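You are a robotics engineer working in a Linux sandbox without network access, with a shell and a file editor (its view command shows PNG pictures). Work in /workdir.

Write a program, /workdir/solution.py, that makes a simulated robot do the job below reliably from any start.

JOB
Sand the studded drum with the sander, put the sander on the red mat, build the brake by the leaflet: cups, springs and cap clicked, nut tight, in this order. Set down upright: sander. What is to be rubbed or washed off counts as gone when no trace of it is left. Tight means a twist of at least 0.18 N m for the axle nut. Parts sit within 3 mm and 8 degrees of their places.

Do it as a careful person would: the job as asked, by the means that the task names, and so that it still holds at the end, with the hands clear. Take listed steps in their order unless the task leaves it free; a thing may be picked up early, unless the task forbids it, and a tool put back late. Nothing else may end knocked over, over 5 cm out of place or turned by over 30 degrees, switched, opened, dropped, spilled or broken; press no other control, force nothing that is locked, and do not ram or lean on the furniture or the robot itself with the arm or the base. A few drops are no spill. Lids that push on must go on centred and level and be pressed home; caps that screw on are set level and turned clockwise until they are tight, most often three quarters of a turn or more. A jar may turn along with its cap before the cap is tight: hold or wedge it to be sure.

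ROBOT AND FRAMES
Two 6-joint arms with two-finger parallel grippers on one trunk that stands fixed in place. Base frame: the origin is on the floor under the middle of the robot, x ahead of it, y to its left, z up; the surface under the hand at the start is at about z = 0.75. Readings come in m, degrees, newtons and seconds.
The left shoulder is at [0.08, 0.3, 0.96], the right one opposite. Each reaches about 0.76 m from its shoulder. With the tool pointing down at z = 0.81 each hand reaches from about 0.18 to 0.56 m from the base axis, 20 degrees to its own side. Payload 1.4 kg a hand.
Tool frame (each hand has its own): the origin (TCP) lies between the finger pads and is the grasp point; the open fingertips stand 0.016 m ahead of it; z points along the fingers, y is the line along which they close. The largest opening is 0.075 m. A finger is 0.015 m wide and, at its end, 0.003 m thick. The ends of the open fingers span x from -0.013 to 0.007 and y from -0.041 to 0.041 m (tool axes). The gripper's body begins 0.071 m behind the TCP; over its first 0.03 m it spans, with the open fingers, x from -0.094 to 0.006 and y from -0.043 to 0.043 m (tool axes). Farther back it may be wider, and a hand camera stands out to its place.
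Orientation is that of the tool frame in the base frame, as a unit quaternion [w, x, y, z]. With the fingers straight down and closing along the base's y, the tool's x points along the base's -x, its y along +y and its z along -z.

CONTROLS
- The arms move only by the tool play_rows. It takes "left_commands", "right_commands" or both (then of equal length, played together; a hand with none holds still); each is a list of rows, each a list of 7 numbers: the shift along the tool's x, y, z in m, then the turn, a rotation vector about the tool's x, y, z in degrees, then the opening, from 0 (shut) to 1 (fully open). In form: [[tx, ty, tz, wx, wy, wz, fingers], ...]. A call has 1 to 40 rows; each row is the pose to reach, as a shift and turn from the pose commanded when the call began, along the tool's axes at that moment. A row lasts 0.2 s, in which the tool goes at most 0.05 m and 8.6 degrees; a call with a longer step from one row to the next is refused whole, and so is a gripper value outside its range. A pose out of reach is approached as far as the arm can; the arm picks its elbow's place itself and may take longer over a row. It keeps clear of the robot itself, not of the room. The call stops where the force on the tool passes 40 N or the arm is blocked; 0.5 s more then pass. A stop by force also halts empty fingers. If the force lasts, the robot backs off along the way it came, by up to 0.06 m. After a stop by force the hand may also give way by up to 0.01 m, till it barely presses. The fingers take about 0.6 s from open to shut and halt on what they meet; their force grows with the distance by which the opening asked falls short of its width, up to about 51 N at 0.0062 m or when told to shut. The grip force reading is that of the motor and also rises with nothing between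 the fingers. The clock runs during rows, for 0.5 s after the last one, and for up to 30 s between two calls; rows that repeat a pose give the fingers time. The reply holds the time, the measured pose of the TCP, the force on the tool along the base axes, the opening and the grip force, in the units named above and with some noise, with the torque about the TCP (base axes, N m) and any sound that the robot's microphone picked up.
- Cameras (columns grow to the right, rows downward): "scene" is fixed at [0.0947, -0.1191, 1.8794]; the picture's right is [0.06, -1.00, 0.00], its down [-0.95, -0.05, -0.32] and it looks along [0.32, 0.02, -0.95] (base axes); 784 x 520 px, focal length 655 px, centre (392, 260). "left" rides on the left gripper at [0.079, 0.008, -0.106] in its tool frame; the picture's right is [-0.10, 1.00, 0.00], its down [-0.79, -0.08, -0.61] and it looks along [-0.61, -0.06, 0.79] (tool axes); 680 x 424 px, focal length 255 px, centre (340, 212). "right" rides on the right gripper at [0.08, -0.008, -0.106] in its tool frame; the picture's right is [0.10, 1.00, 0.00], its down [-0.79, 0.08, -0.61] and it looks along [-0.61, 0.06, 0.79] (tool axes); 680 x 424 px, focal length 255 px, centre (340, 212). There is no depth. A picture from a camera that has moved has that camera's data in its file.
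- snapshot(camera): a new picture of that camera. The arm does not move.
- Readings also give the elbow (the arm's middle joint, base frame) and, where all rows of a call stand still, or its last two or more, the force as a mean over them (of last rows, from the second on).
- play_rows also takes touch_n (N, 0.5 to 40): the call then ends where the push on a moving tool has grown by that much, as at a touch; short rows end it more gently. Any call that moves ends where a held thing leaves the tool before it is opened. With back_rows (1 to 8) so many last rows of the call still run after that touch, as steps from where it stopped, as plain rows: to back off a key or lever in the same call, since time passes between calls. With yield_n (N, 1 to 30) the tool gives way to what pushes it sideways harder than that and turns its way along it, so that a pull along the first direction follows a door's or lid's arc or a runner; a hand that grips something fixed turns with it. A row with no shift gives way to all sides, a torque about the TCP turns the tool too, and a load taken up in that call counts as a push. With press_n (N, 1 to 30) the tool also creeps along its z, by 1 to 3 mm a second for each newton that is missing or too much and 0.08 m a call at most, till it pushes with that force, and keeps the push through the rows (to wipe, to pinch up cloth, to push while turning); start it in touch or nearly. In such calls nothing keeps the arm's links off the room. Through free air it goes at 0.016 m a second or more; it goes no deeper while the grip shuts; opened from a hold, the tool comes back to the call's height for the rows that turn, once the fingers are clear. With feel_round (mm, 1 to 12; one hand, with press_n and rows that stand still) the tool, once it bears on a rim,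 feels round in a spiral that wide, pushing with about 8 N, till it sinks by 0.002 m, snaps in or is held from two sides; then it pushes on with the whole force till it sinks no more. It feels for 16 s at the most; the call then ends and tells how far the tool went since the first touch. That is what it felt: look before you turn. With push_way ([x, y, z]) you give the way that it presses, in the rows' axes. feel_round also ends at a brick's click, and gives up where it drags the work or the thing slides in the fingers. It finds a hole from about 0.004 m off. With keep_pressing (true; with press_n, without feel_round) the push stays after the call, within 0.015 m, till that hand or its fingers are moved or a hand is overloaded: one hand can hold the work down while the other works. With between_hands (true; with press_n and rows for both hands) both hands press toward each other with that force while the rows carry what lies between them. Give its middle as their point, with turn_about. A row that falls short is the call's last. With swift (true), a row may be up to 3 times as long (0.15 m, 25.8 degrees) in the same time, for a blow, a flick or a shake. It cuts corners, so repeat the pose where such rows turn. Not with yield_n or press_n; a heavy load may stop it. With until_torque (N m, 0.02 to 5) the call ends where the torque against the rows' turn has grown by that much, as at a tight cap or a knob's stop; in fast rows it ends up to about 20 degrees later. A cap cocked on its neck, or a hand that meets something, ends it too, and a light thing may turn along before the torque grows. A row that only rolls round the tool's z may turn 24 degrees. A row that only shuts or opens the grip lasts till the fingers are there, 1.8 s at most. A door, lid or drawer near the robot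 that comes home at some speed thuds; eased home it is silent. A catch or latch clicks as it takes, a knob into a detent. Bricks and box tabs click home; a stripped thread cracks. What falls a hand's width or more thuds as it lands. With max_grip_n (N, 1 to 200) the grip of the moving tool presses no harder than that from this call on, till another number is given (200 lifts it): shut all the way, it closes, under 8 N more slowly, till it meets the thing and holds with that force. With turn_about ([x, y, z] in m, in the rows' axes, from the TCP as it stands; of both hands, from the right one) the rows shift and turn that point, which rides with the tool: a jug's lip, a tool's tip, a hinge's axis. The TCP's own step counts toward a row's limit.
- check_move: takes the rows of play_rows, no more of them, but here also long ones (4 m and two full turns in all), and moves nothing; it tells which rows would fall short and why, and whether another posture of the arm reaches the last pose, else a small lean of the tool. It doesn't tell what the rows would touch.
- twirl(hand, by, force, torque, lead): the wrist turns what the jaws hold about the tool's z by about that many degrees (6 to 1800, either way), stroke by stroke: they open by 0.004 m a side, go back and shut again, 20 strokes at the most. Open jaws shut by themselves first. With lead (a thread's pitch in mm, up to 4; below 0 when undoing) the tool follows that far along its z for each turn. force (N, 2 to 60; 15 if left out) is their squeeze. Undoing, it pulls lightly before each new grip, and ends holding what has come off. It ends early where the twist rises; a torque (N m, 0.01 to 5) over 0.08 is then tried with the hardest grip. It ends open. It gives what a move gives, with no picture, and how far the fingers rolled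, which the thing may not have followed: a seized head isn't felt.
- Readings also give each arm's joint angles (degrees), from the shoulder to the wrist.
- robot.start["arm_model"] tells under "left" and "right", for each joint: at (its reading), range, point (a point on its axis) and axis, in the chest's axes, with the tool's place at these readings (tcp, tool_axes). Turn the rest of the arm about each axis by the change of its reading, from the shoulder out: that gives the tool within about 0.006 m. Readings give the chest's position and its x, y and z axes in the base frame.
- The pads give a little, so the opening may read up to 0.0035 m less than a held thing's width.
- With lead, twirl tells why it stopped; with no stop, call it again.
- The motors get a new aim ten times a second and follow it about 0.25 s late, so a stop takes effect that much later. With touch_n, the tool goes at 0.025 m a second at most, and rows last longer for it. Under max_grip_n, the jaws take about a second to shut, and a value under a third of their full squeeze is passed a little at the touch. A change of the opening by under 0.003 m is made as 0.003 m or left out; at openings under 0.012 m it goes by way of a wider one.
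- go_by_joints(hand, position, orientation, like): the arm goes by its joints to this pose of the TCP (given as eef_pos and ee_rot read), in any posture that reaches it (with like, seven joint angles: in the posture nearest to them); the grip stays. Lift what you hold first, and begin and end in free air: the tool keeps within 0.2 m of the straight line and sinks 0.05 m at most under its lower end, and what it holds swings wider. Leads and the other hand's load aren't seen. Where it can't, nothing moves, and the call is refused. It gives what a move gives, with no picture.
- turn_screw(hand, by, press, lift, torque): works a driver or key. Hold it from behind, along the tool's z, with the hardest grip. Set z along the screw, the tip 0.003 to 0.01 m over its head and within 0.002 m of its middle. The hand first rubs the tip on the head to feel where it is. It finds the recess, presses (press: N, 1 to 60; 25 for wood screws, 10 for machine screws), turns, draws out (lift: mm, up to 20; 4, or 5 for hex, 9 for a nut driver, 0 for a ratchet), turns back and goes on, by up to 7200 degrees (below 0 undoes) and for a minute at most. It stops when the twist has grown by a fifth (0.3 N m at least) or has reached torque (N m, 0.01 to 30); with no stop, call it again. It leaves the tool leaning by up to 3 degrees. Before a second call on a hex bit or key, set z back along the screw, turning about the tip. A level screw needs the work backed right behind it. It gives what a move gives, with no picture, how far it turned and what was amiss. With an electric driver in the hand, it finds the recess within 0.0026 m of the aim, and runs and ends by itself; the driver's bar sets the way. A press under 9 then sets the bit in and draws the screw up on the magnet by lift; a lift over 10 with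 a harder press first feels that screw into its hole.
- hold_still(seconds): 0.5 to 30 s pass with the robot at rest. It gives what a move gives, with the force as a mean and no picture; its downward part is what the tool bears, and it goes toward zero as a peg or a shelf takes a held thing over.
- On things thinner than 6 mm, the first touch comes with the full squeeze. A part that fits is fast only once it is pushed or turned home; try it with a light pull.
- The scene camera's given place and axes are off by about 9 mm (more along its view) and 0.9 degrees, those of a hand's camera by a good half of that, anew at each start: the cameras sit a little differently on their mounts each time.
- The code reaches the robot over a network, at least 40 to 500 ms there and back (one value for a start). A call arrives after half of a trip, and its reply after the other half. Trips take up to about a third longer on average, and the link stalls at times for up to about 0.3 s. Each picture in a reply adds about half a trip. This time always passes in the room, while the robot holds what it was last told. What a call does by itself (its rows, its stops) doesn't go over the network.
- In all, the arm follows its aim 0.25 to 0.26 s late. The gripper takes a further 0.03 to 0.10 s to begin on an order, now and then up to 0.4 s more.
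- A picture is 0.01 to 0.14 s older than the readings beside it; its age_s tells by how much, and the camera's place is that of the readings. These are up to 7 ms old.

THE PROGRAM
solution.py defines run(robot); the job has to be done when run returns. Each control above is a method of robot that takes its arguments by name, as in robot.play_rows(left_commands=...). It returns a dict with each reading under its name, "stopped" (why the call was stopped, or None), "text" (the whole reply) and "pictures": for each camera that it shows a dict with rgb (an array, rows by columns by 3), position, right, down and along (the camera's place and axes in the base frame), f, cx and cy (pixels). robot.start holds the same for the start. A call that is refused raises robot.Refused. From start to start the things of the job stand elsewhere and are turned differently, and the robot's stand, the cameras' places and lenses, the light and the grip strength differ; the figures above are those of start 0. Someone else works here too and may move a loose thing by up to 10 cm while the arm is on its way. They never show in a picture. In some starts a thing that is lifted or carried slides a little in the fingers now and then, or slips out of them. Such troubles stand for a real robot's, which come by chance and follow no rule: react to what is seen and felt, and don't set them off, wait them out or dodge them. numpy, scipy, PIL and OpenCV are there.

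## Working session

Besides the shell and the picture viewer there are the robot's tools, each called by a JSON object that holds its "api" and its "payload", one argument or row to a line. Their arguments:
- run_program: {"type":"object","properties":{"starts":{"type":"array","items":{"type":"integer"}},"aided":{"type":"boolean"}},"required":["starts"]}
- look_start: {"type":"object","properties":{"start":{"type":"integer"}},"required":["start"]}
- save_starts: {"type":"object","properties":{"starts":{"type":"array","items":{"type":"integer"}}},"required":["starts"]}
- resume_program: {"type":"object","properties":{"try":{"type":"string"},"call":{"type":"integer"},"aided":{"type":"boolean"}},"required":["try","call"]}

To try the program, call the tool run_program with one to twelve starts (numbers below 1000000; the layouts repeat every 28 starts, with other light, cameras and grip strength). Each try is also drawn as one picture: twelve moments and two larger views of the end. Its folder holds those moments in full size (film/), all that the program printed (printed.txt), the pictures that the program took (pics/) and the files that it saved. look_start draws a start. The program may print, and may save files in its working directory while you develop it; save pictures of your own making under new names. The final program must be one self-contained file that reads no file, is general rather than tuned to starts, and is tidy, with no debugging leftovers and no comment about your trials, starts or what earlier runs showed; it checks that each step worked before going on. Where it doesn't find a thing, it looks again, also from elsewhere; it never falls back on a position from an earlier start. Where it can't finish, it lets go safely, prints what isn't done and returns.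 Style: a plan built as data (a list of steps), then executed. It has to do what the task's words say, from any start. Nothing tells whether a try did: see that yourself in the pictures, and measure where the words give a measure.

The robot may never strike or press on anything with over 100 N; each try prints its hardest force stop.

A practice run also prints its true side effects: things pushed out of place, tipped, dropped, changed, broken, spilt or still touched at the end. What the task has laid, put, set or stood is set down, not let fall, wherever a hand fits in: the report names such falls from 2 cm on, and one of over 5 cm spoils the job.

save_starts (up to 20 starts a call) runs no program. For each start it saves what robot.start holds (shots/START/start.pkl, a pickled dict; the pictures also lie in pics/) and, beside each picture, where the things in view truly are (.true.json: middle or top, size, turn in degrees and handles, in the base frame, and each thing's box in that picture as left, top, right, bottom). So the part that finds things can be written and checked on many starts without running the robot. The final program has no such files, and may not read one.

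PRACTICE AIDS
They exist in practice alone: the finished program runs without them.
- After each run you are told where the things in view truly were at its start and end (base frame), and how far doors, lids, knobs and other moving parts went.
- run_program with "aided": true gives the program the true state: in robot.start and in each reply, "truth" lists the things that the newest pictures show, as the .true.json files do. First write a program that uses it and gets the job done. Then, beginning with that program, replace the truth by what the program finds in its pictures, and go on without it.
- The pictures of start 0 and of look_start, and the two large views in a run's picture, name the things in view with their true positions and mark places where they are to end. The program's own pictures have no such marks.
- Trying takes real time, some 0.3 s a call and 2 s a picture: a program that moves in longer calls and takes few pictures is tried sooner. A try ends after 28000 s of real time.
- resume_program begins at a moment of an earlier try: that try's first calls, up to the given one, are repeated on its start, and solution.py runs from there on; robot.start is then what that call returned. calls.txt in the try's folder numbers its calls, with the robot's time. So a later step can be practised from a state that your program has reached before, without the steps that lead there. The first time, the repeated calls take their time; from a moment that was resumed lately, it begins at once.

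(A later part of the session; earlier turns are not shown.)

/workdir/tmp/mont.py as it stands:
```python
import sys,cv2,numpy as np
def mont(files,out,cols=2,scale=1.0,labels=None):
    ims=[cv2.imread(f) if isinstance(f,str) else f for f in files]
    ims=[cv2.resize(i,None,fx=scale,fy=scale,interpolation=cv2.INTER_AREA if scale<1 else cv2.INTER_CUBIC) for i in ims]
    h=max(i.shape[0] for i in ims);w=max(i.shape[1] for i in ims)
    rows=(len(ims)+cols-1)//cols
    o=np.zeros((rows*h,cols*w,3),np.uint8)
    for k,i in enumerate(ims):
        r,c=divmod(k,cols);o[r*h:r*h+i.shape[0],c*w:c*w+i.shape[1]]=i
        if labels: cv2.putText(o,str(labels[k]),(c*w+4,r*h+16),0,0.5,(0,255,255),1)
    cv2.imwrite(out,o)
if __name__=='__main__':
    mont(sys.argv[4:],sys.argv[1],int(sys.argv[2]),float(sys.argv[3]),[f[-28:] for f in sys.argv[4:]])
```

```bash
cd /workdir && cat src/l_moves.py
```

```text
# ---------------------------------------------------------------------------------------------
# Taking, setting down, fitting and pressing.
# ---------------------------------------------------------------------------------------------

GRIP_POINT = np.array([0.0, 0.0, 11.0])
RESTING = np.array([2.0, 2.0, 0.3, 0.1, 0.1, 3.0])
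SPRING_REACH = 612.0   # farther from the shoulder, the arm is too unsteady to lift a spring


def distance_from(hand, thing):
    return np.hypot(*(thing.pose[:3, 3] - shoulder(hand.side))[:2])


def close_on(cell, thing, hand, grasp, source):
    """Brings the jaws round a thing, which counts as lying at a pose, and shuts them; gives how far off they are."""
    thing.base = thing.base @ inv(thing.pose) @ source
    jaws = min(grasp.width + thing.kind.spare, FULL_OPENING)

    def at(back):
        return backed(thing.pose @ grasp.pose, back)

    def look(reach):
        if not cell.look(hand, [thing], reach):
            raise Lost(thing)
        if thing.kind is SPRING and twist(thing.pose, source) > 22:
            raise Failed("the spring has rolled over")

    cell.travel(hand, cell.room(hand).clear_of(at(0), 50), min(jaws + 20, FULL_OPENING))
    look(24)
    hand.go(at(24), 12, jaws)
    look(8)
    hand.settle(at(22), GRIP_POINT, (2.0, 4), 3)
    hand.go(at(0), 6)
    if hand.settle(at(0), GRIP_POINT, (1.8, 1.2)) > 5:
        hand.shunned.append(at(0))
        raise Failed(f"something is in the way at the {thing.kind.name}")
    if finger_height(at(0), jaws) < (3.2 if thing.kind is SPRING else 2):
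        hand.bears, hand.push = GRIP_POINT, -3 * UP
        hand.follow([hand.joints_for(shift(z=-2) @ at(0))] * 2)
    hand.play([hand.aim], 0)
    hand.push = np.zeros(3)
    LOG("took", thing.kind.name, hand.side, "off", pose_step(inv(hand.pose) @ at(0)), "opening", hand.opening, hand.force)
    return pose_step(inv(hand.pose) @ at(0))


def grip(cell, thing, leg):
    hand, grasp = leg.hand, leg.grasp
    off = close_on(cell, thing, hand, grasp, leg.source)
    if not -5 < hand.opening - grasp.width < 3:
        hand.play([hand.aim], grasp.width + thing.kind.spare)
        raise Lost(thing)
    hand.held, hand.grasp = thing, grasp
    pivot = shift(*GRIP_POINT) @ ry(angle_of(*(way_back(hand.pose) @ hand.pose[:3, :3])[[2, 0]]))
    rolled = shift(z=BARREL_HEIGHT) @ rx(grasp.roll) @ shift(z=-BARREL_HEIGHT)
    thing.put(step_pose(off * [1, 0, 1, 0, 1, 0]) @ inv(grasp.pose) @ rolled, [1.5, 0.6, 1.5, 3.0, 3.0, 1.5], hand, pivot)


def tug(cell, thing):
    """Pinches what the fingertips can reach of a far thing, and draws it nearer along the bench."""
    hand, grasp, source = best_hold(cell, thing, thing.kind.tugs, thing.kind.spare)
    close_on(cell, thing, hand, grasp, source)
    room, points = cell.room(hand, [thing]), np.r_[apply(thing.pose, thing.kind.points[::10]), apply(hand.pose, finger_points(30))]
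    inward = heading(shoulder(hand.side) - thing.pose[:3, 3])
    ways = [(rz(inward + aside) @ shift(length))[:3, 3] for aside in (0, -20, 20, -40, 40) for length in (55, 40, 25)]
    way = max(ways, key=lambda way: 5 * room.gap(points + np.linspace(way / 3, way, 4)[:, None], far=12).min()
              + (way @ rz(inward)[:3, 0]) - 100 * np.isnan(room.joints(shift(*way) @ hand.pose)).any())
    LOG("tug", way)
    hand.go(shift(*way) @ hand.pose, 6)
    let_go(hand, thing.kind.spare + 10)
    thing.put(shift(*way) @ thing.pose, RESTING)
    raise Lost(thing, "was out of reach and has been drawn nearer")


def take(cell, thing, leg):
    hand = leg.hand
    grip(cell, thing, leg)
    hand.weight, hand.bears = thing.kind.weight, apply(thing.base, thing.kind.middle)
    hand.go(cell.room(hand).raised(hand.pose, hand.pose[2, 3] + 35), 12)
    cell.look(hand, [thing])


def let_go(hand, spare):
    hand.weight, hand.held = 0.0, None
    hand.relax()
    hand.play([hand.aim], hand.opening + spare)


def tool_for(hand, pose):
    """The pose of the tool at which what it holds is at a pose."""
    return pose @ inv(hand.held.pose) @ hand.pose


def set_down(cell, hand, pose):
    thing = hand.held
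    for floor in (other for other in cell.things if other.kind in (MAT, BEARING) and not other.holder):
        if np.linalg.norm((floor.pose - pose)[:2, 3]) < 15:
            place = inv(floor.pose) @ pose
            cell.travel(hand, cell.room(hand).raised(tool_for(hand, shift(z=25) @ pose), tool_for(hand, shift(z=55) @ pose)[2, 3]))
            if not cell.look(hand, [floor], 24):
                raise Lost(floor)
            pose = shift(*(floor.pose @ place - pose)[:2, 3]) @ pose
    cell.travel(hand, tool_for(hand, shift(z=25) @ pose))
    cell.look(hand, [thing])
    hand.go(tool_for(hand, shift(z=5) @ pose), 8)
    hand.settle(tool_for(hand, shift(z=4) @ pose), GRIP_POINT, (2, 2), 3)
    hand.push = -1.5 * UP
    hand.go(tool_for(hand, shift(z=-1) @ pose), 3)
    miss = (thing.pose - pose)[:3, 3]
    LOG("down", miss, hand.force)
    let_go(hand, thing.kind.spare)
    thing.put(shift(*miss[:2]) @ pose, RESTING + (thing.kind is SPRING) * np.array([0, 0, 0.5, 3, 3, 0]))
    cell.back_off(hand, 35)
    if not cell.look(hand, [thing], 16):
        raise Lost(thing)


def fetch(cell, thing, goals, rise=0.0):
    """Takes a thing so that it can be brought to one of some poses; gives that last leg."""
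    if thing.kind is SPRING and not thing.holder and min(distance_from(hand, thing) for hand in cell.hands) > SPRING_REACH:
        tug(cell, thing)
    for count in range(10):
        leg = route(cell, thing, goals, rise, max(4.5 - 0.7 * count, 0.5))
        if not leg and thing.holder in cell.hands:
            break
        elif not leg:
            tug(cell, thing)
        elif leg.hand.held is not thing:
            take(cell, thing, leg)
        elif leg.final:
            return leg
        else:
            set_down(cell, leg.hand, leg.target)
    raise Failed(f"no good hold on the {thing.kind.name}")


def put_aside(cell, thing, allowed=lambda spot: True):
    """Sets a thing down on an open part of the bench."""
    spots = [spot for spot, _ in bench_spots(cell, thing, allowed)]
    if not spots:
        raise Failed(f"there is no room for the {thing.kind.name}")
    leg = fetch(cell, thing, (np.array(spots)[:, None] @ thing.kind.turns[::len(thing.kind.turns) // 12 + 1]).reshape(-1, 4, 4))
    set_down(cell, leg.hand, leg.target)


def stand_up(cell, thing):
    """Turns a thing that has tipped over most of the way back, and lets it settle on the bench."""
    leaning = shift(z=-apply(rx(-70), thing.kind.points)[:, 2].min()) @ rx(-70)
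    spots = np.array([spot for spot, _ in bench_spots(cell, thing)]).reshape(-1, 4, 4)
    leg = fetch(cell, thing, spots @ leaning)
    set_down(cell, leg.hand, leg.target)
    raise Lost(thing, "had tipped over and has been set up again")


@dataclass(eq=False)
class Seat:
    """Where a part belongs, in the plate's frame."""
    kind: Kind
    poses: np.ndarray
    entry: float          # how far above that it meets its mate
    clear: float = 20.0   # from how much higher it has to come straight down
    point: tuple = (0, 0, 0)   # the point of it that is steered
    bite: float = 3.8     # how far past its mate's edge it is surely in
    slack: float = 2.3    # how far above it may stop
    forces: tuple = ()    # with which it is pressed home
    clicks: bool = False
    spare: float = 5.0    # how far the jaws open to let it go


class Insertion:
    """Lowers a held thing to a depth above a pose on the plate."""

    taps, capture = 24, 1.1   # the most taps, and from how far off one of them goes in

    def __init__(self, cell, thing, seat, goal, depth=0.0):
        self.cell, self.thing, self.hand, self.seat, self.goal, self.depth = cell, thing, thing.holder, seat, goal, depth
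        self.point, self.shallow = apply(goal, seat.point), seat.entry < depth + 6
        self.probe, self.misses = apply(thing.base, seat.point), []

    def at(self, height, aside=(0, 0), tilt=(0, 0)):
        moved = shift(*self.point + [*aside, height]) @ turn([*tilt, 0]) @ shift(*-self.point)
        return tool_for(self.hand, self.cell.plate.pose @ moved @ self.goal)

    @property
    def off(self):
        return apply(inv(self.cell.plate.pose) @ self.thing.pose, self.seat.point) - self.point

    @property
    def down(self):
        return self.off[2] < self.depth + self.seat.slack

    @property
    def well_in(self):
        return self.off[2] < self.seat.entry - self.seat.bite

    def look(self):
        before = self.thing.pose
        self.cell.look(self.hand, [*self.cell.marks, self.thing])
        if twist(before, self.thing.pose) > 25:
            raise Failed(f"the {self.thing.kind.name} has turned in the hand")

    def hover(self, height, aside, tolerance, tries):
        point = apply(inv(self.hand.pose) @ self.thing.pose, self.seat.point)
        self.hand.settle(self.at(height, aside), point, tolerance, tries)

    def sink(self, aside, force=3.0, step=8.0):
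        """Goes down by a short stretch; a hard push is let up again at once. Tells how far it got."""
        hand, before, aims = self.hand, self.off[2], []
        hand.bears = apply(inv(hand.pose) @ self.thing.pose, self.thing.kind.middle)
        strengths = (force, force, force, 3, 3) if force > 3 else (3,) * 4 if hand.push.any() else (0, 0, 1.5, 3, 3)
        for share, strength in zip((0.4, 0.75, 1, 1, 1), strengths):
            hand.push = -strength * UP
            aims += hand.lead([hand.joints_for(self.at(max(before - share * step, self.depth - 2 - 2 * bool(self.depth)), aside))])
        trouble = hand.play(aims, swift=force > 3)
        LOG("sink", np.array(aside), force, self.off, pose_step(inv(self.cell.plate.pose) @ self.thing.pose @ inv(self.goal))[3:], hand.force, TT(self.thing), (trouble or "")[:40])
        return before - self.off[2]

    def approach(self):
        """Comes over the entry; gives the doubt that is left about its place, which is widest along the line of sight."""
        height = self.seat.entry + self.seat.clear
        self.cell.travel(self.hand, self.at(height))
        self.look()
        self.hand.go(self.at(height - 4), 8)
        self.hover(height - 8, (0, 0), (2, 4), 3)
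        sight = unit((inv(self.cell.plate.pose) @ self.hand.eye)[:2, 3] - self.point[:2])
        return np.array([sight / 2.0, [sight[1] / 1.1, -sight[0] / 1.1]])

    def rise(self, height, aside):
        self.hand.push = np.zeros(3)
        self.hand.go(self.at(height, aside), 8)

    def tap(self, aside, look):
        """Comes down till something stops it, or it is well in."""
        entry = self.seat.entry
        self.rise(entry + 5, aside)
        if look:
            self.look()
        self.hover(entry + 3.5, aside, (0.8, 2.5), 4)
        while self.sink(aside) > 2 and self.off[2] > max(entry - 4, self.depth + 2):
            pass

    def enter(self):
        """Taps about the entry, at the likeliest places first, till the thing goes in."""
        asides = np.mgrid[-6:6.1:0.5, -6:6.1:0.5].reshape(2, -1).T
        chances = np.exp(-0.5 * np.square(asides @ self.approach().T).sum(1))
        if self.depth and self.shallow:
            self.tap(-4 * unit(self.point[:2] + [0.1, 0]), True)
            self.went_in()
        for attempt in range(self.taps):
            aim = asides[chances.argmax()]
            self.tap(aim, attempt % 4 == 0)
            if np.linalg.norm(self.off[:2] - aim) > 12:
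                break
            if self.went_in():
                return
            for place, sureness in ((self.off[:2], 0.7), (aim, 0.25)):
                chances *= 1 - sureness * np.exp(-np.square((asides - place) / self.capture).sum(1))
        raise Failed(f"the {self.thing.kind.name} does not go in")

    def went_in(self):
        """Where the way in is short, the camera's depth is too rough: a tap is compared with those that have missed."""
        if self.well_in or not self.shallow:
            return self.well_in
        level = apply(forward(self.hand.side, self.hand.joints), self.probe)[2]
        LOG("level", level, np.array(self.misses))
        if self.misses and level < np.median(self.misses) - 1.4 and self.down and self.off[2] < self.seat.entry:
            return True
        if self.off[2] < self.seat.entry + 2.5:
            self.misses.append(level)
        return False

    def slide(self):
        """Follows the mate down, pushing as hard as the fit asks."""
        force, moved_at = 3.0, 3.0
        while force < 36:
            gain = self.sink(self.off[:2] * 0.6, force, 12.0)
            if gain > 1.5:
                moved_at = force
            if gain < 5:
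                if self.off[2] < self.depth + 7 and gain <= 1.5 and force > moved_at:
                    self.look()
                    if self.down:
                        return
                force += 3
        raise Failed(f"the {self.thing.kind.name} is stuck")

    def run(self):
        try:
            self.enter()
            if not self.down and not self.shallow:
                self.slide()
        except (Lost, NoWay):
            raise
        except Failed:
            self.withdraw()
            raise

    def withdraw(self):
        self.hand.shunned.append(self.at(self.depth))
        self.hand.relax()
        self.hand.go(self.cell.room(self.hand).raised(self.hand.pose, self.hand.pose[2, 3] + self.seat.entry + 20 - self.off[2]), 8)


def stiff_way(side, joints, point, most=10.0):
    """The way to push down on a point: leaning towards the line from the wrist, which would give way otherwise."""
    line = point - link_poses(side, joints)[3][:3, 3]
    slant = np.radians(min(angle_of(-line[2], np.hypot(*line[:2])), most))
    return unit(line * [1, 1, 0]) * np.sin(slant) - UP * np.cos(slant)


def bear_down(hand, forces):
    """Pushes down and lets up again, ever harder, till something clicks."""
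    start, clicks = hand.pose, hand.clicks
    way = stiff_way(hand.side, hand.joints, apply(forward(hand.side, hand.joints), hand.bears))
    for force in forces:
        sunk = min(apply(hand.pose, hand.bears)[2] - apply(start, hand.bears)[2], 0)
        joints, aims = hand.joints_for(shift(z=sunk) @ start), []
        for strength in (6, 6, force, force, force, force, 3):
            hand.push = strength * way
            aims += hand.lead([joints])
        trouble = hand.play(aims, swift=True)
        LOG("bear", force, (trouble or "")[:60], hand.force, apply(hand.pose, hand.bears) - apply(start, hand.bears))
        if hand.clicks > clicks or trouble:
            break
    hand.relax()


def press(cell, thing, forces):
    """Presses a thing home with the fingertips of a hand, and gives that hand."""
    hand, touch, source = best_hold(cell, thing, thing.kind.touches, 0)
    turned, clicks = inv(thing.pose) @ source, hand.clicks

    def at(height):
        """A round thing that sits cocked is pressed on its high side."""
        place, lever = thing.pose @ turned, thing.kind.points[:, 0].max() / 3 * (len(thing.kind.turns) > 6)
        return shift(z=height) @ place @ shift(lever * np.clip(12 * place[2, 0], -1, 1)) @ touch.pose

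    cell.travel(hand, at(20), touch.width)
    cell.look(hand, [*cell.marks, thing])
    hand.go(at(5), 8)
    cell.look(hand, [*cell.marks, thing])
    hand.settle(at(4), TIP_EDGE, (0.9, 2))
    hand.bears, hand.push = TIP_EDGE, -2.5 * UP
    hand.follow([hand.joints_for(at(height)) for height in (2, 0, -1, -1)])
    LOG("on", apply(inv(thing.pose) @ hand.pose, TIP_EDGE))
    if hand.clicks == clicks:
        bear_down(hand, forces)
    cell.back_off(hand, 35)
    return hand
```

```bash
cd /workdir && cat src/j_cell.py src/k_route.py
```

```text
# ---------------------------------------------------------------------------------------------
# The cell: both hands and all known things; looking and travelling.
# ---------------------------------------------------------------------------------------------

# What belongs to the work station, in the plate's frame: two fixtures, and the neighbouring job with its leaflet.
FIXTURES = {RACK: shift(70, 200), STAND: shift(-180, -35)}
KEEP_OUT = np.concatenate([cloud(prism(box(*plan), 0, height, GREY).faces, 8) for plan, height in
                          (((-150, 40, -900, -540), 145), ((80, 260, -1000, -725), 280))])
LOOSE_IN_HAND = np.array([0.5, 0.1, 0.5, 1.0, 2.5, 0.7])
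SLID_IN_HAND = np.array([3.0, 0.3, 3.0, 2.0, 8.0, 2.0])
NUDGED = np.array([8.0, 8.0, 0.0, 0.0, 0.0, 6.0])


def unroll(spring, picture, eye, pose, hiders):
    """A coil looks the same however it is rolled: rolls a spring to where its hooks show, and tells whether it did."""
    rolls = np.arange(-180, 180, 6)
    points = apply(inv(eye) @ pose @ rx(rolls), HOOK_LINE).reshape(-1, 3)
    redness = np.log(picture.smooth + 8) @ np.float32(PAINTS["red"])
    on, beside = (picture.sample(picture.project(points[:, None] + np.c_[ring(radius), np.zeros(16)]), redness)
                  for radius in (1.1, 4.5))
    ridges = (np.percentile(on, 85, axis=1) - np.percentile(beside, 65, axis=1)) * 2
    shown = (picture.shows(points) & ~hidden(points, apply(inv(eye), hiders))
             & ~hidden(3 * points, apply(inv(eye) @ pose, SPRING_COIL.faces)))
    scores = np.where(shown, ridges.clip(0, 1) - 0.3, 0).reshape(len(rolls), -1).sum(1)
    scores = ndimage.uniform_filter1d(scores, 3, mode="wrap")
    if scores.max() > 1 and abs(rolls[scores.argmax()]) > 20: LOG("roll", rolls[scores.argmax()], float(scores.max()), float(scores[np.abs(rolls) < 20].max()), TT(spring))
    if scores.max() < max(scores[np.abs(rolls) < 20].max(), 0.9) + 1.3:
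        return False
    spring.base = spring.base @ rx(rolls[scores.argmax()])
    return True


class Watcher:
    """The fixed camera over the bench."""

    side, held, sights, fingers = "scene", None, [], NO_FACES

    def __init__(self, robot, belief):
        self.robot, self.belief, self.told = robot, belief, Picture(robot.start["pictures"]["scene"]).told
        belief.reset("scene", [6.0, 6.0, 10.0, 0.7, 0.7, 0.7])

    def camera(self, x):
        return self.belief.stepped(x, "scene", self.told, self.told)

    @property
    def eye(self):
        return self.camera(self.belief.mean)[0]

    def snapshot(self):
        return Picture(self.robot.snapshot(camera="scene")["pictures"]["scene"])


class Cell:
    def __init__(self, robot):
        self.robot, self.belief = robot, Belief()
        self.watcher = Watcher(robot, self.belief)
        self.hands = [Hand(robot, self.belief, side) for side in SIDES]
        self.things, self.plate = [], None
        self.fitted, self.clicked = {}, set()   # the thing in each seat; the things that have clicked home
        self.lost = set()

    def add(self, kind, pose, sigma):
        self.things.append(Thing(self.belief, kind, pose, sigma))
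        return self.things[-1]

    def the(self, kind):
        return next(thing for thing in self.things if thing.kind is kind)

    @property
    def marks(self):
        """What shows where the brake is."""
        return [thing for thing in self.things if thing.kind is DRUM and thing.holder is self.plate] or [self.plate]

    def other(self, hand):
        return self.hands[1 - self.hands.index(hand)]

    def room(self, hand, without=()):
        points = [apply(thing.pose, thing.kind.points) for thing in self.things
                  if thing not in without and not isinstance(thing.holder, Hand)]
        if self.other(hand).stays:
            points.append(self.other(hand).points)
        points.append(apply(self.plate.pose, KEEP_OUT) if self.plate else np.zeros((1, 3)))
        held = hand.held
        load = apply(inv(hand.pose) @ held.pose, held.kind.points[::len(held.kind.points) // 250 + 1]) if held else np.zeros((0, 3))
        return Room(hand, np.concatenate(points), load)

    def travel(self, hand, goal, jaws=None):
        """Goes to a pose by a free way."""
        if not self.other(hand).parked and not self.other(hand).stays:
            self.park(self.other(hand))
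        self.move(hand, goal, jaws)

    def move(self, hand, goal, jaws=None):
        opening = hand.opening if jaws is None else max(jaws, hand.opening)
        way = self.room(hand).way(hand.pose, goal, opening)
        if way is None:
            raise NoWay(f"no free way for the {hand.side} hand")
        joints = [hand.joints_for(pose) for pose in way]
        hand.parked = False
        trouble = hand.follow(joints + joints[-1:], jaws)
        LOG("moved", hand.side[0], len(joints), np.abs(hand.joints - joints[-1]).max(), np.linalg.norm((hand.pose - goal)[:3, 3]))
        if trouble or np.abs(hand.joints - joints[-1]).max() > 6:
            raise Failed(f"the {hand.side} hand was held up on its way")

    def back_off(self, hand, distance):
        hand.go(self.room(hand).clear_of(hand.pose, distance), 12)
        hand.sync()

    def park(self, hand):
        s = SIDES[hand.side]
        self.move(hand, tool_pose([260, s * 580, 220], s * 55, 28))
        hand.parked = True

    def park_all(self):
        for hand in self.hands:
            if not hand.parked:
                self.park(hand)

    def hiders(self, camera):
        """What of the robot may hide things from a camera."""
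        return np.concatenate([hand.body if hand is camera else hand.solid for hand in self.hands])

    def look(self, hand, things, reach=0, picture=None, least=0.42, spreads=SPREADS):
        """Takes a picture and sharpens the belief by it; tells whether the things were where they are thought to be."""
        picture = picture or hand.snapshot()
        if hand.held in things:
            hand.held.loosen(LOOSE_IN_HAND)
        eye = inv(hand.eye)
        near = [thing for thing in self.things if thing not in things
                and picture.shows(apply(eye @ thing.pose, thing.kind.points[::40])).any()]
        hiders = np.concatenate([self.hiders(hand)] + [apply(thing.pose, thing.kind.shape.faces) for thing in near])

        def fitted(things, reach, limit=8):
            sights = [thing.sight for thing in things] + hand.sights
            fit = self.belief.fit(picture, hand.camera, sights, hiders, reach, spreads)
            if any(unroll(thing, picture, hand.camera(fit.mean)[0], thing.frame(fit.mean)[0], np.r_[hiders, hand.fingers])
                   for thing in things if thing.kind is SPRING):
                fit = self.belief.fit(picture, hand.camera, sights, hiders, reach, spreads)
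            good = fit.surprise < limit and all(score > least - (thing is self.plate) * len(self.fitted) / 100 or count < 15
                                                for score, count, thing in zip(fit.scores, fit.counts, things))
            DEBUG(self, hand, picture, things, fit, good)
            return fit, good

        fit, good = fitted(things, reach, 8 if all(thing.holder or thing is self.plate for thing in things) else 5)
        for loose in things:
            if not good and loose is not self.plate and loose.holder in (None, hand):
                loose.loosen(SLID_IN_HAND if loose.holder else NUDGED)
                fit, good = fitted(sorted(things, key=lambda thing: thing is not loose), max(reach, 16))
        if good:
            self.belief.accept(fit)
        return good


# ---------------------------------------------------------------------------------------------
# Routes: which hand takes a thing by which grasp, and where it is set down for a new grasp.
# ---------------------------------------------------------------------------------------------

REGRASP_COST = 1.5
FREE_BENCH = box(-215, 100, -390, 340)   # in the plate's frame
BEARING_TOP, COIL_FLAT = 12.0, 4.8
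ACROSS_BEARING = ((0, 6.5), (0, -6.5), (8, 0), (-8, 0))


@dataclass
class Leg:
    """One carry: the thing counts as lying at `source` for the grasp, and is put at `target`."""
    hand: Hand
    grasp: Grasp
    source: np.ndarray
    target: np.ndarray
    final: bool


class Holds:
    """The cost of holding a thing at each of some places by each hand and grasp; rough until it is checked."""

    def __init__(self, rooms, pairs, places, spare, costs=0.0, rise=0.0):
        self.rooms, self.pairs, self.places = rooms, pairs, places
        self.openings = np.minimum([grasp.width + spare for _, grasp in pairs], FULL_OPENING)
        self.grasps = np.array([grasp.pose for _, grasp in pairs])
        self.lifts = np.array([shift(z=grasp.above * bool(rise)) for _, grasp in pairs])
        self.costs = np.zeros((*places.shape[:2], len(pairs))) + costs
        for (hand, room), place in itertools.product(rooms.items(), range(len(places))):
            own = np.array([pair[0] is hand for pair in pairs])
            self.costs[place][:, own] += room.bounds(self.tools(places[place, :, None], own), self.openings[own], rise)
        self.checked = self.costs == np.inf
        self.best = self.costs.min(1)

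    def tools(self, poses, pairs):
        return self.lifts[pairs] @ poses @ self.grasps[pairs]

    def turn(self, place, pair):
        return self.costs[place, :, pair].argmin()

    def pose(self, place, pair):
        return self.places[place, self.turn(place, pair)]

    def check(self, place, pair):
        """Makes a cost exact; tells whether it was so already."""
        key = place, self.turn(place, pair), pair
        if self.checked[key]:
            return True
        self.costs[key] += self.rooms[self.pairs[pair][0]].crowding(self.tools(self.places[key[:2]], pair), self.openings[pair]) - 0.15
        self.checked[key], self.best[place, pair] = True, self.costs[place, :, pair].min()
        return False

    def choose(self):
        """The best hand, grasp and pose of the thing for the first place, or None."""
        while not self.check(0, self.best[0].argmin()):
            pass
        pair = self.best[0].argmin()
        LOG("choose", self.best[0, pair], self.pairs[pair][0].side, lean(self.pairs[pair][1].pose))
        return (*self.pairs[pair], self.pose(0, pair)) if self.best[0, pair] < np.inf else None


def best_hold(cell, thing, grasps, spare):
    rooms = {hand: cell.room(hand, [thing]) for hand in cell.hands}
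    pairs = [(hand, grasp) for hand in cell.hands for grasp in grasps]
    costs = [grasp.cost + hand.parked / 2 for hand, grasp in pairs]
    hold = pairs and Holds(rooms, pairs, (thing.pose @ thing.kind.turns)[None], spare, costs).choose()
    if not hold:
        raise Failed(f"no hand can get at the {thing.kind.name}") if thing in cell.fitted.values() else Lost(thing, "is out of reach")
    return hold


def bench_spots(cell, thing, allowed=lambda spot: True):
    """Poses in which a thing can lie on an open part of the bench, each with its cost."""
    others = np.concatenate([apply(other.pose, other.kind.points[::4])[:, :2] for other in cell.things if other is not thing])
    size = np.linalg.norm(thing.kind.points - thing.kind.middle, axis=1).max()
    low, high = FREE_BENCH[0] + size / 3, FREE_BENCH[2] - size / 3
    grid = apply(cell.plate.pose, np.mgrid[low[0]:high[0]:15, low[1]:high[1]:15, 0:1].reshape(3, -1).T)[:, :2]
    space = cKDTree(others).query(grid)[0] - size
    reach = np.min([np.abs(np.linalg.norm(grid - shoulder(side)[:2], axis=1) - 380) for side in SIDES], 0)
    costs = np.clip(1 - space / 45, 0, None)
    spots, taken = [], []
    for k in np.argsort(costs + reach / 400):
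        if space[k] > 8 and len(taken) < 10 and all(np.linalg.norm(grid[k] - place) > 70 for place in taken) and allowed(grid[k]):
            taken.append(grid[k])
            yaws = np.arange(0, 360 / (2 if thing.kind in (CYLINDER, SANDER) else 1), 30) if len(thing.kind.turns) < 4 else [0]
            spots += [(shift(*grid[k]) @ rz(yaw) @ lying(thing.kind, 0), costs[k]) for yaw in yaws]
    return spots


def spots_for(cell, thing):
    """Where a thing can be set down for a new grasp."""
    kind = thing.kind
    spots = bench_spots(cell, thing)
    if kind is CYLINDER:
        spots += [(cell.plate.pose @ shift(x, y, DECK) @ rz(yaw), 0.5)
                  for x in (-30, 30) for y in (-42, 42) for yaw in range(0, 180, 15)]
    if kind is SPRING:
        spots += [(pose @ rx(48), cost) for pose, cost in spots[:36]]
        for bearing in (other for other in cell.things if other.kind is BEARING and not other.holder):
            room, top = cell.room(cell.hands[0], [thing, bearing]), shift(*apply(bearing.pose, [0, 0, BEARING_TOP + COIL_FLAT]))
            poses = [top @ rz(yaw) @ shift(*aside) @ rx(roll)
                     for roll, end in ((0, 180), (60, 360)) for yaw in range(0, end, 30) for aside in ACROSS_BEARING]
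            spots += [(pose, 0.3) for pose in poses if room.gap(apply(pose, kind.points[::5])) > 8]
    return spots


def route(cell, thing, goals, rise, strictness=4.0):
    """The first leg of the best way to bring a thing to one of some poses, or None; seats are entered from a rise."""
    kind, holder = thing.kind, thing.holder
    rooms = {hand: cell.room(hand, [thing]) for hand in cell.hands}
    pairs = [(hand, grasp) for hand in cell.hands for grasp in kind.grasps]
    if holder in cell.hands:
        pairs += [(holder, holder.grasp), (holder, replace(holder.grasp, pose=inv(thing.pose) @ holder.pose))]
    own_costs = np.array([grasp.cost for _, grasp in pairs])
    last_costs = np.array([grasp.last for _, grasp in pairs])
    ends = Holds(rooms, pairs, np.array([goals]), *((3, last_costs, rise) if rise else (kind.spare,)))
    first = Holds(rooms, pairs, (thing.pose @ kind.turns)[None], kind.spare, own_costs)
    if holder in cell.hands:
        first.costs[:], first.checked[:] = np.inf, True
        first.costs[0, 0, -2:] = strictness * (0.2 if holder.grasp.above else 1), 0   # as it was meant, and as it is
        if twist(pairs[-1][1].pose, holder.grasp.pose) > 25:
            first.costs[0, 0, -2] = np.inf
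        first.best = first.costs.min(1)
    spots, spot_costs = zip(*spots_for(cell, thing))
    stops = Holds(rooms, pairs, np.array(spots)[:, None] @ kind.turns, kind.spare)
    retake = np.where(np.arange(len(pairs)) < 2 * len(kind.grasps), own_costs, np.inf)
    for count in itertools.count():
        to_go, tables = ends.best[0], []
        for _ in range(3):
            takes = stops.best + (retake + to_go)
            puts = stops.best + (takes.min(1) + spot_costs + REGRASP_COST)[:, None]
            tables.append((to_go, takes, puts))
            to_go = np.minimum(to_go, puts.min(0))
        pair = (first.best[0] + to_go).argmin()
        total = first.best[0, pair] + to_go[pair]
        if total == np.inf:
            return None
        steps = [(first, 0, pair)]
        for direct, takes, puts in tables[::-1]:
            if puts[:, pair].min() < direct[pair]:
                spot = puts[:, pair].argmin()
                steps += [(stops, spot, pair), (stops, spot, takes[spot].argmin())]
                pair = steps[-1][2]
        steps.append((ends, 0, pair))
        if all([holds.check(place, pair) for holds, place, pair in steps]):
            holds, place, pair = steps[1]
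            LOG("route", kind.name, total, count, *[f"{pairs[p][0].side[0]}{p % len(kind.grasps)}@{h.pose(s, p)[:3, 3].round().astype(int)}:{h.best[s, p]:.1f}" for h, s, p in steps])
            return Leg(*pairs[pair], first.pose(0, pair), holds.pose(place, pair), holds is ends)
```

```bash
cd /workdir && cat tmp/t7.py; echo ------; cat tmp/t8.py; echo -----; cat tmp/run17.py; echo ----; cat tmp/t3.py; echo ----; cat tmp/tools.py; echo; cat tmp/lg; ls tries 2>/dev/null | tail -20; ls
```

```text
from t3 import *
for run in sorted(os.listdir('runs')):
    if run[:3] not in('060','061','067'): continue
    F=sorted(glob.glob(f'runs/{run}/state_*.pkl'),key=lambda f:int(f.split('_')[-1][:-4]))
    if len(F)<8: continue
    try: c=state(run,F[min(len(F)-1,11)].split('_')[-1][:-4])
    except Exception as e: print(run,e); continue
    B=c.belief; x=B.mean; P=c.plate.pose[:3,3]
    s=int(run.split('start')[1]); tr=json.load(open(glob.glob(f'shots/{s%28}/pics/*scene.true.json')[0]))
    true=np.array([np.round((P[0]+5)/50)*50-5,np.round((P[1]-20)/50)*50+20,0]); sh=P-true; o=[]
    for h in c.hands:
        T=tool_pose(P+[0,0,80],heading(P-shoulder(h.side)),35); q=inverse(h.side,T)
        h.joints=q; h.weight=0; h.push=np.zeros(3); h.terms=h.error_terms(q,np.zeros(6)); e=h.pose[:3,3]-T[:3,3]
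        R=rz(-heading(P-shoulder(h.side)))[:3,:3]
        o.append(f"{h.side[0]} bel{(R@e).round()} true{(R@(e-sh)).round()} w{x[B.blocks[h.side,'errors']][3]:.1f} m{x[B.blocks[h.side,'mount']][:3].round()}")
    print(run[-2:],sh[:2].round(),*o)
------
from t3 import *
import tools
n=max(int(f.split('_')[-1][:-4]) for f in glob.glob('runs/067_start38/state_*.pkl')); cell=state('067_start38',n)
for h in cell.hands: h.shunned=[]
cap=cell.the(CAP); h=cell.hands[0]; print(cap.pose[:3,3],cell.plate.pose[:3,3],cell.the(LEAFLET).pose[:3,3],heading(cell.the(LEAFLET).pose[:3,0]),h.foot(cell.belief.mean)[:3,3],h.error(cell.belief.mean))
R=cell.room(h,[cap])
for g in CAP.tugs[::2]:
    P=cap.pose@CAP.turns@g.pose; b=R.bounds(P,np.full(len(P),62.)); q=inverse('left',R.unfoot@P); k=np.nanargmax(np.nan_to_num(q[:,2],nan=-1))
    print(f'{g.cost:.1f} {lean(g.pose):.0f} z{g.pose[2,3]:.0f}',b.min().round(1),q[k].round(),R.crowding(P[b.argmin()],62) if b.min()<np.inf else '')
-----
def check_found(cell,T):
    o=[]
    for th in cell.things:
        c=[(np.linalg.norm(apply(th.pose,K.middle)-apply(q,K.middle)),min(np.linalg.norm(pose_step(inv(th.pose@u)@q)[3:]) for u in K.turns)) for K,q in map(truth_pose,T) if K is th.kind]
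        if c: d,a=min(c); o.append(f'{d:.0f}' if d<12 and a<15 else f'{th.kind.name}!{d:.0f}/{a:.0f}')
    W=truth_pose(next(t for t in T if t['name']=='axle washer'))[1]@rz(90)@shift(180,35,-12)
    LOG('CHECK',pose_step(inv(W)@cell.plate.pose)[[0,1,5]],*o)
def run(robot):
    import glob
    robot=start_dev(robot); T=list(robot.truth or []); V0=View.__init__
    def wrapped(f):
        def g(s): p=f(s); T.extend(robot.truth or []); return p
        return g
    Hand.snapshot=wrapped(Hand.snapshot); Watcher.snapshot=wrapped(Watcher.snapshot)
    def vi(s,p,eye,hiders,doubt=.5): V0(s,p,eye,hiders,doubt); robot.note('view',dict(eye=eye,hiders=hiders.astype(np.float32),doubt=doubt))
    View.__init__=vi
    if robot.start['clock']>0:
        def gap(c):
            r=max((h.reply for h in c.hands),key=lambda r:r['clock']); return sum(np.abs(np.subtract(r[k],robot.start[k])).sum() for k in ('left_eef_pos','right_eef_pos'))+abs(r['clock']-robot.start['clock'])/300
        cell,n=min(((load_state(robot,glob.glob(f'/workdir/runs/{a}*/state_{n}.pkl')[0]),n) for a,n in RESUME),key=lambda c:gap(c[0])); _DBG['n']=n; LOG('resumed',n,f'{gap(cell):.3f}')
    else: cell=Cell(robot); cell.step=0
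    try:
        for k in range(cell.step,UPTO+1):
            LOG('STEP',k,PLAN[k].words,'t',cell.hands[0].reply['clock'] if hasattr(cell.hands[0],'reply') else 0,'cpu',_time.process_time())
            carry_out(cell,PLAN[k]); cell.step=k+1; save_state(cell,f'before {k+1}')
            if k==0 and T: check_found(cell,T)
        cell.park_all(); LOG('END ok')
    except Failed as e: LOG('END failed',k,e)
    except Exception: LOG('END crash',_tb.format_exc()[-900:])
----
from vw import *
import pickle as pk
def state(run,n):
    class U(pk.Unpickler):
        def persistent_load(s,p): return PLAN[p[1]].seat if p[0]=='S' else globals()[p[1]].grasps[0] if p[0]=='G' else globals()[p[1]]
        def find_class(s,m,n): return globals()[n] if n in globals() and not m.startswith('numpy') and isinstance(globals()[n],type) else super().find_class(m,n)
    return U(open(f'runs/{run}/state_{n}.pkl','rb')).load()
if __name__=='__main__':
  V,tr=views('061_start14',36,43); t0=time.time(); P=shift(551.7,123.2)
  S=Search(P,WORK_AREA,V,[NS(kind=PLATE,pose=P)]); m,k,p=S.find([LEAFLET]); print(m,pose_step(inv(P)@p),S.last,time.time()-t0)
  for run,st,a,b,place in (('061_start6',399,439,447,(0,0,0)),('061_start21',406,539,548,(577,117,0)),('061_start25',355,580,588,(569,172,0))):
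    cell=state(run,st); V,tr=views(run,a,b); t0=time.time()
    sp=[t for t in cell.things if t.kind is SPRING]; 
    T=[(p[:3,3].round(),) for k,p in tr if k is SPRING]
    if not any(place): place=[q[0] for q in T if q[0][2]<30][0]*[1,1,0]
    others=[t for t in cell.things if t.kind is not SPRING]+[max(sp,key=lambda t:-min(np.linalg.norm(t.pose[:2,3]-q[0][:2]) for q in T))]
    m,k,p=Search(cell.plate.pose,WORK_AREA,V,others).find([SPRING]); print(run,len(V),m,p[:3,3],time.time()-t0)
    R=Rummage(np.array(place),V,others,'spring'); m,k,p=R.find([SPRING]); print(m,apply(p,k.middle),heading(p[:,0]),lean(p),R.last,T,time.time()-t0)
----
import sys,json,glob,pickle,os,time
import numpy as np,cv2
sys.path.insert(0,'/workdir/tmp')
from mont import mont
np.set_printoptions(precision=2,suppress=True,linewidth=200)
G={}
for f in sorted(glob.glob('/workdir/src/[a-z]_*.py')): exec(compile(open(f).read(),f,'exec'),globals())
def load(f):
    c=json.load(open(f.replace('.png','.json'))); c['rgb']=cv2.imread(f)[...,::-1]; p=Picture(c); p.file=f; return p
def overlay(pic,items,zoom=3,crop=None,flip=True,margin=20,col=None,vis=True):
    """items: list of (shape,pose in camera)"""
    faces=[apply(p,s.faces) for s,p in items]
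    px=[]
    for k,(s,p) in enumerate(items):
        i=s.edges(inv(p)[:3,3]); P=apply(p,s.points[i]); P=P[P[:,2]>10]
        if vis: P=P[~hidden(P,np.concatenate(faces),2.5)]
        px.append(pic.project(P))
    if crop is None:
        a=px[0] if len(px[0]) else np.array([[340,212.]]); crop=[*(np.maximum(a.min(0)-margin,0)).astype(int),*np.minimum(a.max(0)+margin,pic.size).astype(int)]
    x0,y0,x1,y1=crop
    if x1<=x0+2 or y1<=y0+2: x0,y0,x1,y1=0,0,*pic.size
    im=cv2.resize(pic.rgb[y0:y1,x0:x1,::-1],None,fx=zoom,fy=zoom,interpolation=cv2.INTER_CUBIC)
    cols=[(0,255,0),(255,0,255),(255,255,0),(0,200,255),(255,100,0)]
    for k,a in enumerate(px):
        for q in a: cv2.circle(im,tuple((((q-[x0,y0]+0.5)*zoom-0.5)*16).round().astype(int).tolist()),10 if zoom<5 else 16,cols[k%5],-1,cv2.LINE_AA,4)
    return np.ascontiguousarray(im[::-1,::-1]) if flip else im
def finger_blind(pic,side):
    g=cv2.GaussianBlur(pic.rgb,(0,0),1).astype(int)
    m=np.zeros(g.shape[:2],np.uint8)
    for poly in ([[270,175],[282,200],[280,424],[100,424],[110,310]],[[412,165],[398,190],[400,424],[580,424],[580,300]]):
        poly=np.array(poly)
        if side=='right': poly[:,0]=679-poly[:,0]
        cv2.fillPoly(m,[poly],1)
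    m[310:]=1
    pic.blind=m
def read_pose(r,side):
    q=r[side+'_ee_rot']; T=np.eye(4); T[:3,:3]=Rotation.from_quat([*q[1:],q[0]]).as_matrix(); T[:3,3]=np.array(r[side+'_eef_pos'])*1000-BENCH; return T
def snaps(run,tag=None):
    L=pickle.load(open(f'runs/{run}/log.pkl','rb')); out=[]; last=L[0]['r']
    for l in L:
        if l['kind']=='snap':
            p=Picture(l['pic']); p.side=l['side']; p.tag=l['tag']; p.r=last; p.l=l
            if tag is None or l['tag']==tag: out.append(p)
        else: last=l['r']
    return out
def show(p,crop=None,zoom=1,flip=True,gamma=1):
    im=p.rgb[...,::-1]
    if crop is not None: im=im[crop[1]:crop[3],crop[0]:crop[2]]
    if gamma!=1: im=(255*(im/255.)**gamma).astype(np.uint8)
    if flip: im=im[::-1,::-1]
    return cv2.resize(im,None,fx=zoom,fy=zoom,interpolation=cv2.INTER_CUBIC)
def calls(run):
    out=[]
    with open(glob.glob(f'/workdir/runs/{run}*/calls.pkl')[0] if '_' not in run else f'/workdir/runs/{run}/calls.pkl','rb') as f:
        while True:
            try: c=pickle.load(f)
            except Exception: break
            out.append(c)
    return out
def unpack(v): return {**v,'rgb':cv2.imdecode(v['png'],1)}
LOG=lambda *a:None
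TT=lambda *a:''

#!/bin/bash
# tmp/lg run_start from to [grep] [width]
cd /workdir; awk -v a=$2 -v b=$3 '{match($0,/^\[[0-9]+\]/); n=substr($0,2,RLENGTH-2)+0} n>=a && n<=b' runs/${1%_*}_start${1#*_}/log.txt | grep -v '   T' | grep -E "${4:-.}" | sed -E 's/\.0,/,/g; s/\.0\]/]/g; s/  */ /g; s/\[ /[/g; s/\. / /g; s/, /,/g; s/wheel //g' | cut -c1-${5:-150}
pics
runs
shots
solution.py
src
start0
tmp
```

```bash
cd /workdir && for r in runs/067_*; do echo "== $r"; grep -E "FAILED|END" $r/log.txt | cut -c1-170 | awk '{k=$0; sub(/^\[[0-9]+\] /,"",k); if(k!=p) print; p=k}' | head -8; done
```

```text
== runs/067_start30
[422] FAILED click the far spring in the spring sat askew fit:2896 press_home:2881 check_seat:2851
[469] FAILED click the far spring in the left arm is too short fit:2896 press_home:2886 press:1930 go:954 line:951 joints_for:865
[489] FAILED click the far spring in the left arm refused a move: row 15 steps farther than a row can; nothing moved fit:2896 press_home:2886 press:1930 go:954 follow:945
[498] FAILED click the far spring in the spring sat askew fit:2896 press_home:2881 check_seat:2851
[790] FAILED slide the inner bearing down the spindle the bearing does not go in fit:2895 insert:2860 run:1880 enter:1849
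[946] FAILED lower the drum over the shoes the drum is not where it should be fit_drum:2921 settle:2212 step:2180
[1114] FAILED lower the drum over the shoes the drum is not where it should be fit_drum:2919 take_drum:2296
[1229] FAILED lower the drum over the shoes the drum is not where it should be fit_drum:2922 run:1880 enter:1836 approach:2244 go:2201 step:2180
== runs/067_start32
[288] FAILED lay the right shoe on its pins the right shoe is not where it should be fit:2895 insert:2858 fetch:1720 take:1668 grip:1641 close_on:1626 look:1619
[455] FAILED click the far spring in the spring was out of reach and has been drawn nearer fit:2895 insert:2858 fetch:1712 tug:1663
[1254] END ok
== runs/067_start33
[1210] END ok
== runs/067_start35
[414] FAILED click the far spring in the spring does not go home fit:2896 press_home:2891
[660] FAILED slide the inner bearing down the spindle the bearing is not where it should be fit:2895 insert:2858 fetch:1720 take:1668 grip:1644
[701] FAILED slide the inner bearing down the spindle the bearing does not go in fit:2895 insert:2860 run:1880 enter:1849
[807] FAILED slide the spacer down the spindle the spacer sat askew fit:2896 check_seat:2851
[812] FAILED slide the spacer down the spindle the spacer is not where it should be fit:2895 insert:2858 fetch:1720 take:1668 grip:1641 close_on:1624 look:1619
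[828] FAILED slide the spacer down the spindle the spacer is out of reach stand_up:1741 fetch:1718 tug:1652 best_hold:1513
[871] FAILED slide the spacer down the spindle the spacer is nowhere to be seen find_again:2704
[871] END failed 11 the spacer is nowhere to be seen
== runs/067_start38
[149] FAILED set the wheel cylinder in its pocket the wheel cylinder is not where it should be fit:2895 insert:2858 fetch:1720 take:1668 grip:1641 close_on:1624 look:1619
[170] FAILED set the wheel cylinder in its pocket the wheel cylinder was out of reach and has been drawn nearer fit:2895 insert:2858 fetch:1718 tug:1663
[365] FAILED set the wheel cylinder in its pocket the wheel cylinder does not go in fit:2895 insert:2860 run:1880 enter:1849
[1333] FAILED click the cap on the cap is out of reach fit:2895 insert:2858 fetch:1718 tug:1652 best_hold:1513
[1413] END failed 17 the cap is out of reach
== runs/067_start40
[200] FAILED lay the right shoe on its pins the right shoe is not where it should be fit:2895 insert:2858 fetch:1720 take:1670 go:954 follow:945 play:889 check_hold:905
[525] FAILED slide the spacer down the spindle the spacer sat askew fit:2896 check_seat:2851
[631] FAILED lower the drum over the shoes the drum is not where it should be fit_drum:2920 bear:2225 step:2180
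[1246] END failed 12 the drum is not where it should be
== runs/067_start42
[114] FAILED sand the drum the drum is not where it should be sand_drum:2808 rub:1999
[151] FAILED sand the drum the drum is nowhere to be seen find_again:2704
[151] END failed 1 the drum is nowhere to be seen
== runs/067_start43
[160] FAILED set the wheel cylinder in its pocket the wheel cylinder is not where it should be fit:2895 insert:2858 fetch:1720 take:1668 grip:1641 close_on:1624 look:1619
[397] FAILED click the far spring in the left arm is too short fit:2896 press_home:2886 press:1932 settle:963 joints_for:865
[1148] END ok
```

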